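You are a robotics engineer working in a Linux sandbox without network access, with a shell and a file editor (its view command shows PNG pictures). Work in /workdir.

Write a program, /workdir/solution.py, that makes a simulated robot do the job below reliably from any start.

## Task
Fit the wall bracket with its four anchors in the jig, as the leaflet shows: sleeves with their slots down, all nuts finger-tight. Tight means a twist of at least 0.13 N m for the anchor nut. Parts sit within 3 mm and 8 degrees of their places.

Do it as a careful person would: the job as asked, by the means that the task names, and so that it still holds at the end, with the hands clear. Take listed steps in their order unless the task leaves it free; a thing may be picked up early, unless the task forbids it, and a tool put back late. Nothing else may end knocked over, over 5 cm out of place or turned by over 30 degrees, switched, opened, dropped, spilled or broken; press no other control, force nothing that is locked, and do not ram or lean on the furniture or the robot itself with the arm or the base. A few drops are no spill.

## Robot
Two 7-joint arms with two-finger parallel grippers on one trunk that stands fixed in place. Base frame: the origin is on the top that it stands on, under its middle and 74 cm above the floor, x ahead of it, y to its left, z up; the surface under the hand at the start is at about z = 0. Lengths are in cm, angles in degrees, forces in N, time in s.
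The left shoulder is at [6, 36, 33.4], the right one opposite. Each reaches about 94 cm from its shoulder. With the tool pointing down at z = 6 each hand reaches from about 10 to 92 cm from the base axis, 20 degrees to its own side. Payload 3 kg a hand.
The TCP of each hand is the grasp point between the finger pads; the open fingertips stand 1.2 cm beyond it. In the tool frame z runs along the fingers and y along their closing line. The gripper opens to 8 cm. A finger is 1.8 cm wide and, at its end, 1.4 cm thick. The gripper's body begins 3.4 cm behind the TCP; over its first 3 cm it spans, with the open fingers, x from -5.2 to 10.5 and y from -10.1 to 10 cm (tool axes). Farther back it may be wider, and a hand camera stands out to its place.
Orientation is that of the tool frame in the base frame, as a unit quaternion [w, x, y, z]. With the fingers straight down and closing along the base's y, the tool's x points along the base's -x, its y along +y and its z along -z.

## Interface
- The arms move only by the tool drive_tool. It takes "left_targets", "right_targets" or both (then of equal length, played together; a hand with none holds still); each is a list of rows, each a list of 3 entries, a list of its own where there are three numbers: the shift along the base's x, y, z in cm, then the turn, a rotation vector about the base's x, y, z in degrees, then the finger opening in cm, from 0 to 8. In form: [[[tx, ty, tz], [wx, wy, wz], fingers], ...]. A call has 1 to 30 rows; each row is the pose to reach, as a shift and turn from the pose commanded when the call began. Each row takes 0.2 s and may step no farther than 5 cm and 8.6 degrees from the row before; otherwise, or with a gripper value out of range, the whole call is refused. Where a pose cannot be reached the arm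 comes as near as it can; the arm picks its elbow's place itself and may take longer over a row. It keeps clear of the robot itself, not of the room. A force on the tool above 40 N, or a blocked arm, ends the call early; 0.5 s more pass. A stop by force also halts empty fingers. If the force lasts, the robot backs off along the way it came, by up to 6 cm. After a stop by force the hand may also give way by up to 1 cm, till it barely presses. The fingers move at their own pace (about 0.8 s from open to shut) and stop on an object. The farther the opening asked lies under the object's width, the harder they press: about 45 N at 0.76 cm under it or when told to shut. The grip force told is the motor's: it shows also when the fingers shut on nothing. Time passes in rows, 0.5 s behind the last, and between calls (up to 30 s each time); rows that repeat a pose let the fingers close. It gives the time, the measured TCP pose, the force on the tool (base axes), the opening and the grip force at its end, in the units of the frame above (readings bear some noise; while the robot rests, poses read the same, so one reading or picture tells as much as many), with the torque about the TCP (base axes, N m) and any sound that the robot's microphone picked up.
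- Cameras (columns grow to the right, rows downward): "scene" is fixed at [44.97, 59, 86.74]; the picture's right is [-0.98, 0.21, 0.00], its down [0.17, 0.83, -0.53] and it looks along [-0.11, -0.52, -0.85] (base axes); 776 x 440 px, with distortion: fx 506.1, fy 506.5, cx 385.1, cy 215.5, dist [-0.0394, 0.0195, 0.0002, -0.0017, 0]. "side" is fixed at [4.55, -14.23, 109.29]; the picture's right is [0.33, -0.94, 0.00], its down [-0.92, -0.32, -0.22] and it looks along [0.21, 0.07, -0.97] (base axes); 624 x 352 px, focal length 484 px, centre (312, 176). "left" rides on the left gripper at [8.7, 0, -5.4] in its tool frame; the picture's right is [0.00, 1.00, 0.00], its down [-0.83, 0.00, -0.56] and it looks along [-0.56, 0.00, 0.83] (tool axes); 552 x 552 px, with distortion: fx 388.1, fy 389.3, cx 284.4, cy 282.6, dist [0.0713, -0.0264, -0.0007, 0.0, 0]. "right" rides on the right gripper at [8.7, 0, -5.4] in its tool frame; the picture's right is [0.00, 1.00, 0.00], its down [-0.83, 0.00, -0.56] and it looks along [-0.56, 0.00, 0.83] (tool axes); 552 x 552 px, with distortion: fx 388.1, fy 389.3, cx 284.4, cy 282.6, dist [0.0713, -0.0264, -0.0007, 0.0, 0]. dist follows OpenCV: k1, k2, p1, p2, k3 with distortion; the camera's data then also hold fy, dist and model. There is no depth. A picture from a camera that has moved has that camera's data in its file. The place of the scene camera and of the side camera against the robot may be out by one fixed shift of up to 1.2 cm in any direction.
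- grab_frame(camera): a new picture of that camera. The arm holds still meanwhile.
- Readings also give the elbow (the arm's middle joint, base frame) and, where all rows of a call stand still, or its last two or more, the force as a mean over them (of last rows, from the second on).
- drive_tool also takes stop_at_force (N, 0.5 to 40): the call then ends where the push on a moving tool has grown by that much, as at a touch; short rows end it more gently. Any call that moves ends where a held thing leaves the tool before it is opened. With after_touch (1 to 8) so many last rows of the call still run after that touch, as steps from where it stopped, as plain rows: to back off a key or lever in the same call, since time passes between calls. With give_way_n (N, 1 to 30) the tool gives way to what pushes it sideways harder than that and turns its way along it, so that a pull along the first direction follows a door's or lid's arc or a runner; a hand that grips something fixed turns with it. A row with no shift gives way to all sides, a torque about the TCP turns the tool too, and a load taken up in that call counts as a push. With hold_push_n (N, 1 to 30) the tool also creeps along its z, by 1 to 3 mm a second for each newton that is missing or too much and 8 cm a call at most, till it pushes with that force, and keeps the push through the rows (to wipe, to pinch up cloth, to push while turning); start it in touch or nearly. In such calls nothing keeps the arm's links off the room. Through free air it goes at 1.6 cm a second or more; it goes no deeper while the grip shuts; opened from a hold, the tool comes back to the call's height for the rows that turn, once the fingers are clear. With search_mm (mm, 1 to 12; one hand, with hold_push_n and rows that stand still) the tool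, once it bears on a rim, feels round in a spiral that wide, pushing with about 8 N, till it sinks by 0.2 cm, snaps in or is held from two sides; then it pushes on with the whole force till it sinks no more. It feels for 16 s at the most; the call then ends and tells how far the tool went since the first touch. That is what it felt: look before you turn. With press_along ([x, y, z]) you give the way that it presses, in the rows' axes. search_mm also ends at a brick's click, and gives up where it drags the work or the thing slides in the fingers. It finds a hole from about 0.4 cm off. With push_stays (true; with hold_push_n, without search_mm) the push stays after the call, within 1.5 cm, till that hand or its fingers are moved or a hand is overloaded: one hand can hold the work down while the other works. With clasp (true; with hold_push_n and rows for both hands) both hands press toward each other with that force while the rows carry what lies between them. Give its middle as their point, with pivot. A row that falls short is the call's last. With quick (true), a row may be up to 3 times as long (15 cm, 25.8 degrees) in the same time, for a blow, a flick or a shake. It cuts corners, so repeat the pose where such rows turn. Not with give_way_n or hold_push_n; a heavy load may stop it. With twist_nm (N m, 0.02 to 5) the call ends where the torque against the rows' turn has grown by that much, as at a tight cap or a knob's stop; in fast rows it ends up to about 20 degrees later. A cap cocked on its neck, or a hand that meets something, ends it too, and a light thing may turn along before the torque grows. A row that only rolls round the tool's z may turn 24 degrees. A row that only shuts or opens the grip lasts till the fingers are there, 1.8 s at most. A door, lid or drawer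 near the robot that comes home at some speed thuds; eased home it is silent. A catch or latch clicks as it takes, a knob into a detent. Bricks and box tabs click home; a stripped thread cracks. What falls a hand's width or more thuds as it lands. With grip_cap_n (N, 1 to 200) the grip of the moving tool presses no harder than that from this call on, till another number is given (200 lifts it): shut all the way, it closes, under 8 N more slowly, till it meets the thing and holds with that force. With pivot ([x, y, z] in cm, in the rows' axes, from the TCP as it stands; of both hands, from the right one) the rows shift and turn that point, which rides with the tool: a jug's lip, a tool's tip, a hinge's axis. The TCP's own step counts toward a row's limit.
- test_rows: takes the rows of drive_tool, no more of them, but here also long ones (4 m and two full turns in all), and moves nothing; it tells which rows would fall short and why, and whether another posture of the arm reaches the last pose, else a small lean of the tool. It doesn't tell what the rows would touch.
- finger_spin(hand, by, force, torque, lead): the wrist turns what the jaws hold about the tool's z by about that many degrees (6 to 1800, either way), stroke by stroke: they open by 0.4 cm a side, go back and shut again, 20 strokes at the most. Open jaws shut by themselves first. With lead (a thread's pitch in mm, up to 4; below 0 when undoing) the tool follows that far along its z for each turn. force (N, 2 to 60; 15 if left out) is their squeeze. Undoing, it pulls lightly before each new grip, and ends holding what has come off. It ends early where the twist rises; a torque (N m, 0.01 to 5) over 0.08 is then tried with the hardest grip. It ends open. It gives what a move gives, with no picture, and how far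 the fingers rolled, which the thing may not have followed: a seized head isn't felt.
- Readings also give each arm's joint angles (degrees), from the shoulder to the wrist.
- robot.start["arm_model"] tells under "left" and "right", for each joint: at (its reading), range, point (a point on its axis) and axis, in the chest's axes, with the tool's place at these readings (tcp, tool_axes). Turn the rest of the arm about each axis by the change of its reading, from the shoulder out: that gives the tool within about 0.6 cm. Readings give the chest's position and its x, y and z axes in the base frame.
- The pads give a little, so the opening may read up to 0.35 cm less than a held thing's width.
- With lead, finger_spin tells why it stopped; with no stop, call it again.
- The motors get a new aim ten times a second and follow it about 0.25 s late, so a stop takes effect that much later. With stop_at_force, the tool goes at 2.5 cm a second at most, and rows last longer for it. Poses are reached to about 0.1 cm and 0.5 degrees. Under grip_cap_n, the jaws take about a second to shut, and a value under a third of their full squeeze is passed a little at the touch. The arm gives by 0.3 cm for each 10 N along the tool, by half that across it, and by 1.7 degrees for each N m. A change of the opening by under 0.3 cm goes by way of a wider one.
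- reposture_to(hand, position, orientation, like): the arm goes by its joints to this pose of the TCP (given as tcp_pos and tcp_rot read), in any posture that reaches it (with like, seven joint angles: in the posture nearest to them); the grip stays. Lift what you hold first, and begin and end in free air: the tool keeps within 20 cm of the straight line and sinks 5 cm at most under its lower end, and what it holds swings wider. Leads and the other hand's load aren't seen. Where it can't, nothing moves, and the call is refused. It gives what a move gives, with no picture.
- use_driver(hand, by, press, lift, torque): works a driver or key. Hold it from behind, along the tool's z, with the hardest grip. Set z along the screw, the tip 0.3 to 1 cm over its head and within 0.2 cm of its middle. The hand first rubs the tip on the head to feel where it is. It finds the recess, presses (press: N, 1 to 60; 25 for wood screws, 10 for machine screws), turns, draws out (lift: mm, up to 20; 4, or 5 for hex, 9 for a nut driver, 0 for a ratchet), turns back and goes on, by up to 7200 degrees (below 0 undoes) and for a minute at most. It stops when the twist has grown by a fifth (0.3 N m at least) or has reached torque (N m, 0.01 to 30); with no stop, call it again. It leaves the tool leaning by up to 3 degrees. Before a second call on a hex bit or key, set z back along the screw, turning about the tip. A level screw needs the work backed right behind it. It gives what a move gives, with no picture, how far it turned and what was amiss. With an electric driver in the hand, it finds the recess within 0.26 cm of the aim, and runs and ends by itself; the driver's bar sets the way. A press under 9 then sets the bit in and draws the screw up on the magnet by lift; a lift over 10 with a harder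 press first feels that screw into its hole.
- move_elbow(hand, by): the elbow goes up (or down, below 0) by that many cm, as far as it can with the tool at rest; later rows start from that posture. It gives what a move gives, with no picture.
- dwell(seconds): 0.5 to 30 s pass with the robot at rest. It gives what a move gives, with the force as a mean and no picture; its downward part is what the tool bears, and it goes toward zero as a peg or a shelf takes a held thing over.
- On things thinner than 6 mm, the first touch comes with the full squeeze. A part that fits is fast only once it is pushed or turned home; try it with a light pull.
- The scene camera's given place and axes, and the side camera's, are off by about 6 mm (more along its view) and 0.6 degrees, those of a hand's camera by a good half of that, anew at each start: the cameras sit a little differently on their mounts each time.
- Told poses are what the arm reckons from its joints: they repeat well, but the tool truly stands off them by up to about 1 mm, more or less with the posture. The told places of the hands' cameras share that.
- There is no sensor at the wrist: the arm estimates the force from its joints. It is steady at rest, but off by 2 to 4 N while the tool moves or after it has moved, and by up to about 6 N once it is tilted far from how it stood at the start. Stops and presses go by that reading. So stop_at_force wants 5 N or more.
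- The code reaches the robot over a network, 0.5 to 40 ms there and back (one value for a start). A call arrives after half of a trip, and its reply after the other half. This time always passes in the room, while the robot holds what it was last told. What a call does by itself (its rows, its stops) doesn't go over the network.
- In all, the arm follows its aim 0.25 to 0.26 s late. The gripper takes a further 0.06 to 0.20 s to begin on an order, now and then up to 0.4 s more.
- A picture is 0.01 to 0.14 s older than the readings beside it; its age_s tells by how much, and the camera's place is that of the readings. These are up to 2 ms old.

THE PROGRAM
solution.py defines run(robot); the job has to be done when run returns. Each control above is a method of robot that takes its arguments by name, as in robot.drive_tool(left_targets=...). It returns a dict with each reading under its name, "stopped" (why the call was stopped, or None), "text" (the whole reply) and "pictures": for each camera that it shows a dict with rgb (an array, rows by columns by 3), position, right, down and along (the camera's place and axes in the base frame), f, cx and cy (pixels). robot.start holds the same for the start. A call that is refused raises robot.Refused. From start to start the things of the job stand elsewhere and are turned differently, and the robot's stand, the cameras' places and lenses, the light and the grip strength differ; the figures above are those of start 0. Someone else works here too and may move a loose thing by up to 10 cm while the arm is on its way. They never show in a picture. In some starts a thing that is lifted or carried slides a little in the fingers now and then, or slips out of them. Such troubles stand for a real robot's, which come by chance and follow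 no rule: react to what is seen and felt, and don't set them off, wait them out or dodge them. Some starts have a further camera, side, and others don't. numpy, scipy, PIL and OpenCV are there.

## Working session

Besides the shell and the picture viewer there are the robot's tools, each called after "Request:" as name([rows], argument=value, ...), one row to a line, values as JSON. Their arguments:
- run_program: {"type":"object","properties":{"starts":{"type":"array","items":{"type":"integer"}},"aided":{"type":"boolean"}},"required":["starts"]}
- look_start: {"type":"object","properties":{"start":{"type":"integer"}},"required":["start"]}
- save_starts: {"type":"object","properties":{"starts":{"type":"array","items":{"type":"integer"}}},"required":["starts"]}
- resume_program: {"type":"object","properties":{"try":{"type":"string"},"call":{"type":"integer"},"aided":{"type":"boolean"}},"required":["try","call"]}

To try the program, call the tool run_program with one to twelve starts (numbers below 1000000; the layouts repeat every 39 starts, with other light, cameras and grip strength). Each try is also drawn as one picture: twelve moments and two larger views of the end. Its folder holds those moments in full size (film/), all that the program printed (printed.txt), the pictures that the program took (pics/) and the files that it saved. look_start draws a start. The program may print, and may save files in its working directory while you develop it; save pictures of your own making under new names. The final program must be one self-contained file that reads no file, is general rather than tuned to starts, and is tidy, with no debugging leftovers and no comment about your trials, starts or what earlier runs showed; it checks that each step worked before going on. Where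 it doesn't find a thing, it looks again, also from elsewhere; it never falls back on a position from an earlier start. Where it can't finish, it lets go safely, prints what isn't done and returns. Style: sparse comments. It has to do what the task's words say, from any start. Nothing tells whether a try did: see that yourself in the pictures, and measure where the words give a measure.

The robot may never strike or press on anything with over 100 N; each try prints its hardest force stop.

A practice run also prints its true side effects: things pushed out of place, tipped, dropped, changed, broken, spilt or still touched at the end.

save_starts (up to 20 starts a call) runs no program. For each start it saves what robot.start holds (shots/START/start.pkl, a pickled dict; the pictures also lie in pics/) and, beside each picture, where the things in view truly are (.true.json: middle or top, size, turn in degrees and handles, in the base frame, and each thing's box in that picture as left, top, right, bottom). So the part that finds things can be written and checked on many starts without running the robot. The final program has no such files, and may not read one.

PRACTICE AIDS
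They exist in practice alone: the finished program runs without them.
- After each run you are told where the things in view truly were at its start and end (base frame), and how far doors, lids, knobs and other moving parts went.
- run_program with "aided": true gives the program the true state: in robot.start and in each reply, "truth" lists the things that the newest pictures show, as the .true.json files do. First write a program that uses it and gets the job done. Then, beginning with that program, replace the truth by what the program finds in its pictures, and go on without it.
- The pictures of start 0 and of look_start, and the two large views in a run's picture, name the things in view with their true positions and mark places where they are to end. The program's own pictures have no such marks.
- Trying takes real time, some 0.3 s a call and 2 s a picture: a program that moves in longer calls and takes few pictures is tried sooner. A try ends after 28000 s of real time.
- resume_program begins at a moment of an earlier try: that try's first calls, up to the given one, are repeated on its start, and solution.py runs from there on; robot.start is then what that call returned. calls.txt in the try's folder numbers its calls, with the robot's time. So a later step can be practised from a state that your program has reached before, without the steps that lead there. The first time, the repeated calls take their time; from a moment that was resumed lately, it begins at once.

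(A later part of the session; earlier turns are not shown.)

```bash
cd /workdir/dev; ls; wc -l p*.py tail.py; cat p1.py
```

```text
base0.py
cal009.pkl
e1.py
e2.py
e3.py
e4.py
e5.py
e6.py
e7.py
e8.py
lay.py
lib.py
m1.py
m1.txt
m2.txt
mk.sh
mksites.py
mm.sh
mock.py
mont.py
p1.py
p2.py
p3.py
p4.py
p5.py
p6.py
run_a.py
sheet.py
sites.pkl
t.py
tail.py
truth.py
ts.py
v0.py
why.py
   99 p1.py
  423 p2.py
  285 p3.py
  281 p4.py
  267 p5.py
  442 p6.py
   48 tail.py
 1845 total
"""Fits the wall bracket with its four anchors in the jig. Lengths in cm, angles in degrees."""
import itertools
from collections import namedtuple

import cv2
import numpy as np
from scipy.ndimage import map_coordinates, maximum_filter
from scipy.spatial import cKDTree
from scipy.spatial.transform import Rotation

HANDS = ('left', 'right')
EX, EY, UP = np.eye(3)


class Trouble(Exception):
    """A step did not work out."""


class Unreached(Trouble):
    """The arm fell short of a pose."""


def turn(axis, angle):
    return cv2.Rodrigues(np.radians(np.multiply(axis, angle, dtype=float)))[0]


def rz(angle):
    return turn(UP, angle)


def rotvec(R):
    return Rotation.from_matrix(R).as_rotvec(degrees=True)


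def tool(yaw, pitch=0.0):
    """Fingers down; a positive pitch leans them toward the camera's side."""
    return rz(yaw) @ turn(EY, pitch) @ np.diag([-1.0, 1.0, -1.0])


def wrap(angle, period=360.0):
    return (angle + period / 2) % period - period / 2


def heading(v):
    return np.degrees(np.arctan2(v[..., 1], v[..., 0]))


def norm(v):
    return np.linalg.norm(v, axis=-1)


def unit(v):
    return v / np.maximum(norm(v), 1e-9)[..., None]


def at_height(p, z):
    return np.array([p[0], p[1], z], float)


class Kinematics:
    """One arm's forward and inverse kinematics, for many postures at once."""

    def __init__(self, model, origin, axes):
        self.at = np.array(model['at'], float)
        self.low, self.high = np.array(model['range'], float).T
        self.points = np.array(model['point']) @ axes + origin
        self.axes = unit(np.array(model['axis']) @ axes)
        self.tcp = np.array(model['tcp']) @ axes + origin
        self.rot = Rotation.from_matrix((np.array(model['tool_axes']) @ axes).T).as_matrix()
        self.skew = np.array([np.cross(np.eye(3), a) for a in self.axes])
        self.base = self.points[0]

    def forward(self, q):
        """Tool position and rotation, and each joint's point and axis."""
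        d = np.radians(np.atleast_2d(q) - self.at)
        R, t = np.tile(np.eye(3), (len(d), 1, 1)), np.zeros((len(d), 3))
        points, axes = [], []
        for j, K in enumerate(self.skew):
            points.append(R @ self.points[j] + t)
            axes.append(R @ self.axes[j])
            R = R @ (np.eye(3) + np.sin(d[:, j, None, None]) * K + (1 - np.cos(d[:, j, None, None])) * (K @ K))
            t = points[-1] - R @ self.points[j]
        return R @ self.tcp + t, R @ self.rot, np.stack(points, 1), np.stack(axes, 1)

    def solve(self, p, R, seed, rounds=14, margin=3.0):
        """Postures near the seeds that reach the poses, and whether they do."""
        q = np.array(np.broadcast_to(seed, (len(p), 7)), float)
        low, high = self.low + margin, self.high - margin
        free = np.ones(q.shape)
        for k in range(rounds + 1):
            pos, rot, points, axes = self.forward(q)
            miss = np.c_[(p - pos) / 25, np.radians(rotvec(R @ rot.transpose(0, 2, 1)))]
            if k == rounds or norm(miss).max() < 2e-4:
                return q, norm(miss) < 4e-3
            J = np.concatenate([np.cross(axes, pos[:, None] - points) / 25, axes], 2) * free[..., None]
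            step = np.degrees(J @ np.linalg.solve(J.transpose(0, 2, 1) @ J + 1e-3 * np.eye(6), miss[..., None]))[..., 0]
            q += step * np.minimum(1, 35 / np.abs(step).max(1, keepdims=True).clip(1e-9))
            free = np.where((q < low) | (q > high), 0.05, 1.0)
            q = q.clip(low, high)
```

```bash
cd /workdir/dev; cat p2.py
```

```text
CAMERA_AT = np.array([8.68, 0.0, -5.42])
CAMERA_AXES = np.array([[0, -0.8263, -0.5632], [1, 0, 0], [0, -0.5632, 0.8263]])
TABLE_COLOUR = np.array([88.0, 125.0, 114.0])


class Mount:
    """How a hand camera truly sits (shift and turn in its own axes), and its colour cast."""

    def __init__(self):
        self.offset = np.zeros(6)
        self.gain = np.ones(3, np.float32)


class View:
    """A picture of a hand camera with its geometry."""

    def __init__(self, picture, tcp, gap, mount):
        self.rgb, self.tcp, self.gap, self.mount = picture['rgb'], tcp, gap, mount
        told = np.array([picture['right'], picture['down'], picture['along']]).T
        self.rot = Rotation.from_matrix(told @ CAMERA_AXES.T).as_matrix()
        self.focal = np.array([picture['f'], picture.get('fy', picture['f'])])
        self.centre = np.array([picture['cx'], picture['cy']])
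        self.dist = np.array(picture.get('dist', np.zeros(5)), float)
        self.size = np.array(self.rgb.shape[1::-1])
        self.update()

    def update(self):
        told = self.rot @ CAMERA_AXES
        self.pos = self.tcp + self.rot @ CAMERA_AT + told @ self.mount.offset[:3]
        self.axes = told @ turn(self.mount.offset[3:], 1)

    def project(self, points):
        q = (points - self.pos) @ self.axes
        x, y = (np.clip(q[..., k] / np.maximum(q[..., 2], 0.5), -1.2, 1.2) for k in (0, 1))
        r, (k1, k2, p1, p2) = x * x + y * y, self.dist[:4]
        g = 1 + k1 * r + k2 * r * r
        bent = [x * g + 2 * p1 * x * y + p2 * (r + 2 * x * x), y * g + p1 * (r + 2 * y * y) + 2 * p2 * x * y]
        return np.stack(bent, -1) * self.focal + self.centre

    def image(self):
        return self.rgb.astype(np.float32) * self.mount.gain

    def open_area(self, pad=0.45):
        """Mask of the pixels that the fingers leave free."""
        mask = np.ones(self.size[::-1], np.uint8)
        for side in (-1, 1):
            inner = self.gap / 2 - pad / 2
            for span in (((1.0 + pad, inner, 1.7 + pad), (-0.9, inner, 1.7 + pad)),
                         ((-0.4, inner + 0.8, 1.0 + pad), (-3.4, inner + 0.8, 2.4 + pad))):
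                corners = [[x, side * (y0 + y), z] for z, y0, w in span for y in (0, w) for x in (-1.0, 1.0)]
                pixels = self.project(self.tcp + np.array(corners) @ self.rot.T)
                cv2.fillConvexPoly(mask, cv2.convexHull(pixels.astype(np.int32)), 0)
        mask[[0, 1, -2, -1]] = mask[:, [0, 1, -2, -1]] = 0
        return mask

    def flatten(self, grid, z):
        """The picture as seen from above on the level z, and where it holds."""
        coarse = self.project(np.dstack([grid.coarse, np.full(grid.coarse.shape[:2], z)])).astype(np.float32)
        pixels = cv2.resize(coarse, None, fx=grid.STRIDE, fy=grid.STRIDE)[grid.crop]
        valid = cv2.remap(self.open_area(), pixels, None, cv2.INTER_NEAREST)
        return cv2.remap(self.image(), pixels, None, cv2.INTER_LINEAR), valid


class Grid:
    """A raster on the table: rows along x, columns along y."""
    STRIDE = 8

    def __init__(self, low, high, scale):
        self.low, self.scale = np.array(low, float), scale
        self.shape = tuple(np.ceil((np.array(high) - low) * scale).astype(int))
        n, k = self.STRIDE, [np.arange(-1, s // self.STRIDE + 2) for s in self.shape]
        self.coarse = self.place(np.dstack(np.meshgrid(*k, indexing='ij')) * n + (n - 1) / 2)
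        self.crop = np.s_[n:n + self.shape[0], n:n + self.shape[1]]

    def place(self, cell):
        return self.low + np.asarray(cell) / self.scale

    def places(self):
        return self.place(np.moveaxis(np.indices(self.shape), 0, -1))

    def cell(self, p):
        return (np.asarray(p)[..., :2] - self.low) * self.scale

    def read(self, raster, p):
        return map_coordinates(raster, np.moveaxis(self.cell(p), -1, 0), order=1)


def balance(views):
    """Sets a camera's colour gain by the table's green."""
    pixels = np.concatenate([v.rgb[:380:4, ::4].reshape(-1, 3) for v in views]).astype(np.float32) + 1
    green = (pixels[:, 1] + pixels[:, 2]) / 2 / pixels[:, 0]
    table = pixels[(green > np.percentile(green, 60)) & (green < np.percentile(green, 95))]
    views[0].mount.gain = (TABLE_COLOUR / np.median(table, 0)).astype(np.float32)


# Part sizes. A part's own z runs along its axis, from its lower end as it is fitted.
DECK, RAIL = 1.2, 2.0
JIG_HALF, SOCKET_RADIUS, SOCKET_TOP = np.array([6.1, 8.88]), 1.84, 2.2
CORNERS = np.array([[3.2, 5.2, 0], [3.2, -5.2, 0], [-3.2, 5.2, 0], [-3.2, -5.2, 0]])
PLATE_HALF, PLATE_TOP, LUG_TOP = np.array([4.8, 7.0]), 0.4, 4.6
LENGTH = {'bolt': 9.4, 'sleeve': 6.0, 'bracket': LUG_TOP, 'washer': 0.25, 'nut': 1.0}
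RADIUS = {'bolt': 0.6, 'sleeve': 0.8, 'bracket': 1.65, 'washer': 1.3, 'nut': 0.95}
SEAT = {'bolt': DECK, 'sleeve': 2.8, 'bracket': 8.8, 'washer': 9.2, 'nut': 9.45}
TIP = DECK + LENGTH['bolt']


def edge(points, along, outward, sign):
    """Edge samples; sign is 1 where the outer side is the brighter one, 0 where that is unknown."""
    n = len(points)
    return np.c_[points, np.broadcast_to(along, (n, 3)), np.broadcast_to(outward, (n, 3)), np.broadcast_to(sign, n)]


def line(a, b, outward, sign=0, n=8):
    a, b = np.array(a, float), np.array(b, float)
    return edge(a + np.outer((np.arange(n) + 0.5) / n, b - a), unit(b - a), outward, sign)


def around(n, start=0.0):
    angle = np.radians(start + np.arange(n) * 360 / n)
    return np.c_[np.cos(angle), np.sin(angle), np.zeros(n)]


def circle(radius, z, sign=0, n=32, centre=(0, 0, 0)):
    out = around(n)
    return edge(out * radius + at_height(centre, z), np.cross(UP, out), out, sign)


def faces(edges, eye, by=0.0):
    """Which edge samples lie on the side that is turned to the eye."""
    return (unit(eye - edges[:, :3]) * edges[:, 6:9]).sum(1) > by


def rim(radius, low, high, eye, sign=0, n=32, centre=(0, 0, 0)):
    """The two arcs that bound a cylinder as seen from above."""
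    top, foot = circle(radius, high, sign, n, centre), circle(radius, low, sign, n, centre)
    return np.where(faces(top, eye)[:, None], foot, top)


def flanks(radius, low, high, eye, n=12):
    far = max(norm(eye[:2]), 1e-6)
    if far < radius * 1.6:
        return np.zeros((0, 10))
    outs = [rz(heading(eye) + s * np.degrees(np.arccos(radius / far))) @ EX for s in (-1, 1)]
    return np.vstack([line(o * radius + low * UP, o * radius + high * UP, o, 0, n) for o in outs])


def slab(half, top, eye, sign, n):
    out = []
    for k, s in itertools.product((0, 1), (-1, 1)):
        normal, run = s * np.eye(3)[k], 0.92 * half[1 - k] * np.eye(3)[1 - k]
        near = normal @ eye > half[k]
        middle = normal * half[k] + UP * (0 if near else top)
        if not (near and sign < 0):
            out.append(line(middle - run, middle + run, normal, sign, n))
    return np.vstack(out)


def barrel(radius, low, high, eye):
    ends = [circle(radius, z, 0, 28) for z in (low, high)]
    ends = [end if shown else end[faces(end, eye)] for end, shown in zip(ends, (eye[2] < low, eye[2] > high))]
    return np.vstack(ends + [flanks(radius, low, high, eye, int(2 * (high - low)) + 1)])


def bore(radius, low, high, eye, sign=0):
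    if low - 0.15 * norm(eye) < eye[2] < high + 0.15 * norm(eye):
        return np.zeros((0, 10))
    return circle(radius, high if eye[2] > high else low, sign, 28)


def hexagon(low, high, eye, n=5):
    """The bounds of a hex prism whose flats face along its x."""
    out, normals = [], around(6)
    near = normals @ eye > 0.95
    for k, normal in enumerate(normals):
        run = 0.42 * np.cross(UP, normal)
        for z, shown in ((low, eye[2] < low), (high, eye[2] > high)):
            if near[k] or shown:
                out.append(line(0.95 * normal + z * UP - run, 0.95 * normal + z * UP + run, normal, 0, n))
        if near[k] or near[k - 1]:
            corner, count = unit(normal + normals[k - 1]), 1 + int(6 * norm(unit(eye)[:2]) ** 2)
            out.append(line(1.09 * corner + (low + 0.1) * UP, 1.09 * corner + (high - 0.1) * UP, corner, 0, count))
    return np.vstack(out)


def jig_edges(eye):
    rings = [rim(SOCKET_RADIUS, DECK, SOCKET_TOP, eye, 1, 40, c) for c in CORNERS]
    return np.vstack(rings + [slab(JIG_HALF, DECK, eye, -1, 24)])


def tip_edges(eye, low=8.3):
    """The threaded end of a bolt."""
    shoulder = circle(0.59, 9.27, 0, 28)
    if eye[2] < 9.4:
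        return np.vstack([shoulder[faces(shoulder, eye)], flanks(0.59, low, 9.27, eye, 8)])
    return np.vstack([circle(0.48, 9.4, 0, 20), shoulder[~faces(shoulder, eye, 0.1)], flanks(0.59, low, 9.27, eye, 8)])


def bolt_edges(eye):
    head = hexagon(0, 0.8, eye)
    hidden = (head[:, 2] > 0.7) & (head[:, :2] @ unit(eye[:2]) < -0.55) & (eye[2] > norm(eye[:2]) / 2)
    return np.vstack([tip_edges(eye, 6.0), flanks(0.6, 2.2, 6.0, eye, 8), head[~hidden]])


def stud_edges(eye):
    """A bolt whose head is sunk in a hole."""
    return np.vstack([tip_edges(eye, 6.0), flanks(0.6, 2.6, 6.0, eye, 8)])


def sleeve_edges(eye):
    return np.vstack([barrel(0.8, 0, 6, eye), bore(0.63, 0, 6, eye, 1)])


def washer_edges(eye):
    return np.vstack([barrel(1.3, 0, 0.25, eye), bore(0.65, 0, 0.25, eye)])


def nut_edges(eye):
    return np.vstack([hexagon(0, 1, eye), bore(0.6, 0, 1, eye)])


def bracket_edges(eye):
    holes = [rim(0.72, PLATE_TOP, 0, eye, -1, 20, c) for c in CORNERS]
    return np.vstack(holes + [slab(PLATE_HALF, PLATE_TOP, eye, 1, 24)])


EDGES = {'bolt': bolt_edges, 'sleeve': sleeve_edges, 'bracket': bracket_edges, 'washer': washer_edges, 'nut': nut_edges}


class Part:
    """A part's kind and pose, and how well the pictures bear it out."""

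    def __init__(self, kind, pos, rot=np.eye(3), score=0.0):
        self.kind, self.pos, self.rot, self.score = kind, np.array(pos, float), rot, score
        self.axis = rot[:, 2]
        self.middle = self.pos + self.axis * LENGTH[kind] / 2
        self.top = self.pos + self.axis * LENGTH[kind]
        self.tilt = np.degrees(np.arccos(np.clip(self.axis[2], -1, 1)))
        self.lying = self.tilt > 50
        self.yaw = heading(self.axis if self.lying else rot[:, 0])

    @classmethod
    def centred(cls, kind, middle, rot, score=0.0):
        return cls(kind, middle - rot[:, 2] * LENGTH[kind] / 2, rot, score)

    def carried(self, p, R):
        """This part, given in a frame, as seen from the frame in which that one has the pose p, R."""
        return Part(self.kind, p + R @ self.pos, R @ self.rot, self.score)


class Tracer:
    """Finds a model's edges in one view."""

    def __init__(self, view, hidden=None):
        self.view, self.free = view, view.open_area()
        if hidden is not None:
            cv2.fillConvexPoly(self.free, cv2.convexHull(view.project(hidden).astype(np.int32)), 0)
        self.smooth = cv2.GaussianBlur(view.image(), (0, 0), 0.8)

    def shows(self, p):
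        return self.sample(self.free, self.view.project(p + 1.2 * around(4))[None], cv2.INTER_NEAREST).all()

    def locate(self, edges, R, t):
        """Pixels of the edge samples, their outward normals, and which of them are in sight."""
        points = edges[:, :3] @ R.T + t
        pixels = self.view.project(points)
        run = unit(self.view.project(points + 0.01 * edges[:, 3:6] @ R.T) - pixels)
        normals = run[:, ::-1] * [1, -1]
        outward = self.view.project(points + 0.01 * edges[:, 6:9] @ R.T) - pixels
        normals *= np.where((outward * normals).sum(1) < 0, -1, 1)[:, None]
        return pixels, normals, self.sample(self.free, pixels[:, None], cv2.INTER_NEAREST)[:, 0] > 0

    @staticmethod
    def sample(raster, pixels, how=cv2.INTER_LINEAR):
        return cv2.remap(raster, pixels.astype(np.float32), None, how)

    def step(self, pixels, normals, signs):
        """The contrast across each edge, for pixels of shape (edges, trials, 2)."""
        half = 0.5 * normals[:, None]
        change = self.sample(self.smooth, pixels + half) - self.sample(self.smooth, pixels - half)
        return np.where(signs[:, None] == 0, norm(change) / 1.73, change.mean(2) * signs[:, None])

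    def score(self, edges, R, t, shifts):
        """How well the picture bears the model out at each shift (summed), and the number of samples."""
        pixels, normals, seen = self.locate(edges, R, t)
        if seen.sum() < 4:
            return np.zeros(len(shifts)), 0
        edges, pixels, normals = edges[seen], pixels[seen], normals[seen]
        points = edges[:, :3] @ R.T + t
        slope = np.stack([self.view.project(points + 0.1 * axis) - pixels for axis in np.eye(3)], 1) * 10
        pixels = pixels[:, None] + shifts @ slope
        across = self.step(pixels, normals, edges[:, 9])
        along = self.step(pixels, normals[:, ::-1] * [1, -1], np.zeros(len(edges)))
        clean = np.maximum(across - 0.8 * along - 0.5, 0)
        return (clean / (clean + 4)).sum(0), len(edges)

    def trace(self, edges, R, t, reach):
        """The clearest edge within reach (pixels) of each sample, with its normal and weight."""
        pixels, normals, seen = self.locate(edges, R, t)
        offsets = np.arange(-reach, reach + 0.01, 0.25)
        contrast = self.step(pixels[:, None] + offsets[:, None] * normals[:, None], normals, edges[:, 9])
        contrast = cv2.GaussianBlur(contrast.astype(np.float32), (7, 1), 1.5)
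        before, here, after = contrast[:, :-2], contrast[:, 1:-1], contrast[:, 2:]
        peaks = np.where((here >= before) & (here > after), here * (1 - 0.6 * (offsets[1:-1] / reach) ** 2), 0)
        best = np.arange(len(edges)), peaks.argmax(1)
        a, b, c = before[best], here[best], after[best]
        offset = offsets[1:-1][best[1]] + 0.125 * (a - c) / np.minimum(a - 2 * b + c, -1e-6)
        strength = np.maximum(peaks[best] - 1.5, 0) * seen
        return pixels + offset.clip(-reach, reach)[:, None] * normals, normals, strength / (strength + 4)


def fit(tracers, model, place, guess, spread, reaches=(4, 2.5, 2), start=None):
    """Robust least squares of place(x, view) -> (R, t) on the traced edges; spread is each number's prior."""
    guess, spread = np.array(guess, float), np.array(spread, float)
    x = guess if start is None else np.array(start, float)
    for reach in reaches:
        marks = []
        for tracer in tracers:
            R, t = place(x, tracer.view)
            edges = model((tracer.view.pos - t) @ R)
            marks.append((tracer.view, edges[:, :3], *tracer.trace(edges, R, t, reach)))

        def misses(y):
            poses = ((view, *place(y, view), points, found, normals) for view, points, found, normals, _ in marks)
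            return np.concatenate([((view.project(points @ R.T + t) - found) * normals).sum(1)
                                   for view, R, t, points, found, normals in poses])

        miss, trust = misses(x), np.concatenate([mark[-1] for mark in marks])
        J = np.stack([(misses(x + 0.01 * step) - miss) / 0.01 for step in np.diag(spread)], 1)
        off, step = (x - guess) / spread, np.zeros(len(x))
        for _ in range(8):
            weighted = J.T * (trust / (1 + ((miss + J @ step) / max(0.5, reach / 3)) ** 2))
            step = -np.linalg.solve(weighted @ J + np.eye(len(x)), weighted @ miss + off)
        x = x + step * spread
    return x


def support(tracers, model, place, x, shifts=np.zeros((1, 3))):
    """The share of the model's outline that the pictures bear out, for each shift."""
    total, count, full = 0, 0, 0
    for tracer in tracers:
        R, t = place(x, tracer.view)
        edges = model((tracer.view.pos - t) @ R)
        score, seen = tracer.score(edges, R, t, shifts)
        total, count, full = total + score, count + seen, max(full, len(edges))
    return total / max(count, 0.6 * full)


def upright(x, view=None):
    return rz(x[3]), np.array(x[:3])


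def calibrate(views, jig):
    """Fits the jig's x, y, z and yaw together with the mount of the camera that took the views."""
    mount = views[0].mount

    def place(x, view):
        mount.offset = x[4:]
        view.update()
        return upright(x)

    tracers = [Tracer(v) for v in views]
    x = fit(tracers, jig_edges, place, np.r_[jig, np.zeros(6)], [2, 2, 0.05, 5] + [0.5] * 6, (14, 10, 7, 4, 2.5, 2),
            np.r_[jig, mount.offset])
    return x[:4], support(tracers, jig_edges, place, x)[0]


def lattice(*spans):
    """All combinations of the steps within the reaches, given as (reach, step) for each axis."""
    steps = [np.arange(-round(reach / step), round(reach / step) + 1) * step for reach, step in spans]
    return np.array(list(itertools.product(*steps)))


def model_of(part):
    return stud_edges if part.kind == 'bolt' and not part.lying else EDGES[part.kind]


def seek(tracers, guesses, reach=0.4, rise=0.0, model=None):
    """The guesses, each shifted to where the pictures bear it out best, the best one first."""
    step = max(0.08, reach / 6)
    shifts, out = lattice((reach, step), (reach, step), (rise, 0.2)), []
    for part in guesses:
        scores = support(tracers, model or model_of(part), lambda x, view: (part.rot, part.pos), None, shifts)
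        out.append(Part(part.kind, part.pos + shifts[scores.argmax()], part.rot, scores.max()))
    return sorted(out, key=lambda part: -part.score)


def refine(tracers, part, rise=0.05, lean=0.3, model=None):
    """Fits a part that is about known; rise and lean tell how free its height and its tilt are."""
    model = model or model_of(part)

    def place(x, view=None):
        R = turn(x[3:], 1) @ part.rot
        return R, part.middle + x[:3] - R[:, 2] * LENGTH[part.kind] / 2

    x = fit(tracers, model, place, np.zeros(6), [0.3, 0.3, rise, lean, lean, 8], (3.5, 2.5, 2))
    return Part(part.kind, *place(x)[::-1], support(tracers, model, place, x)[0])


def spun(part, angles):
    return [Part.centred(part.kind, part.middle, rz(a) @ part.rot) for a in angles]


def flipped(part):
    return Part.centred(part.kind, part.middle, part.rot @ turn(EX, 180), part.score)


def slot_side(tracers, sleeve):
    """Above zero where the sleeve's slots show at its own lower end, below where they show at the other."""
    total = 0.0
    for tracer in tracers:
        eye = (tracer.view.pos - sleeve.pos) @ sleeve.rot
        if norm(eye[:2]) < 0.3 * abs(eye[2] - 3):
            continue
        ring = 0.8 * around(90, heading(eye) - 64)[:33]
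        points = ring[:, None] + np.r_[np.linspace(0.3, 2.4, 12), np.linspace(3.6, 5.7, 12)][:, None] * UP
        pixels = tracer.view.project(points @ sleeve.rot.T + sleeve.pos)
        if tracer.sample(tracer.free, pixels, cv2.INTER_NEAREST).all():
            shade = np.median(np.log(tracer.sample(tracer.smooth, pixels).mean(2) + 10).reshape(-1, 2, 12), 2)
            dips = np.minimum(shade[:-8], shade[8:]) - shade[4:-4]
            total += dips[:, 0].max() - dips[:, 1].max()
    return total
```

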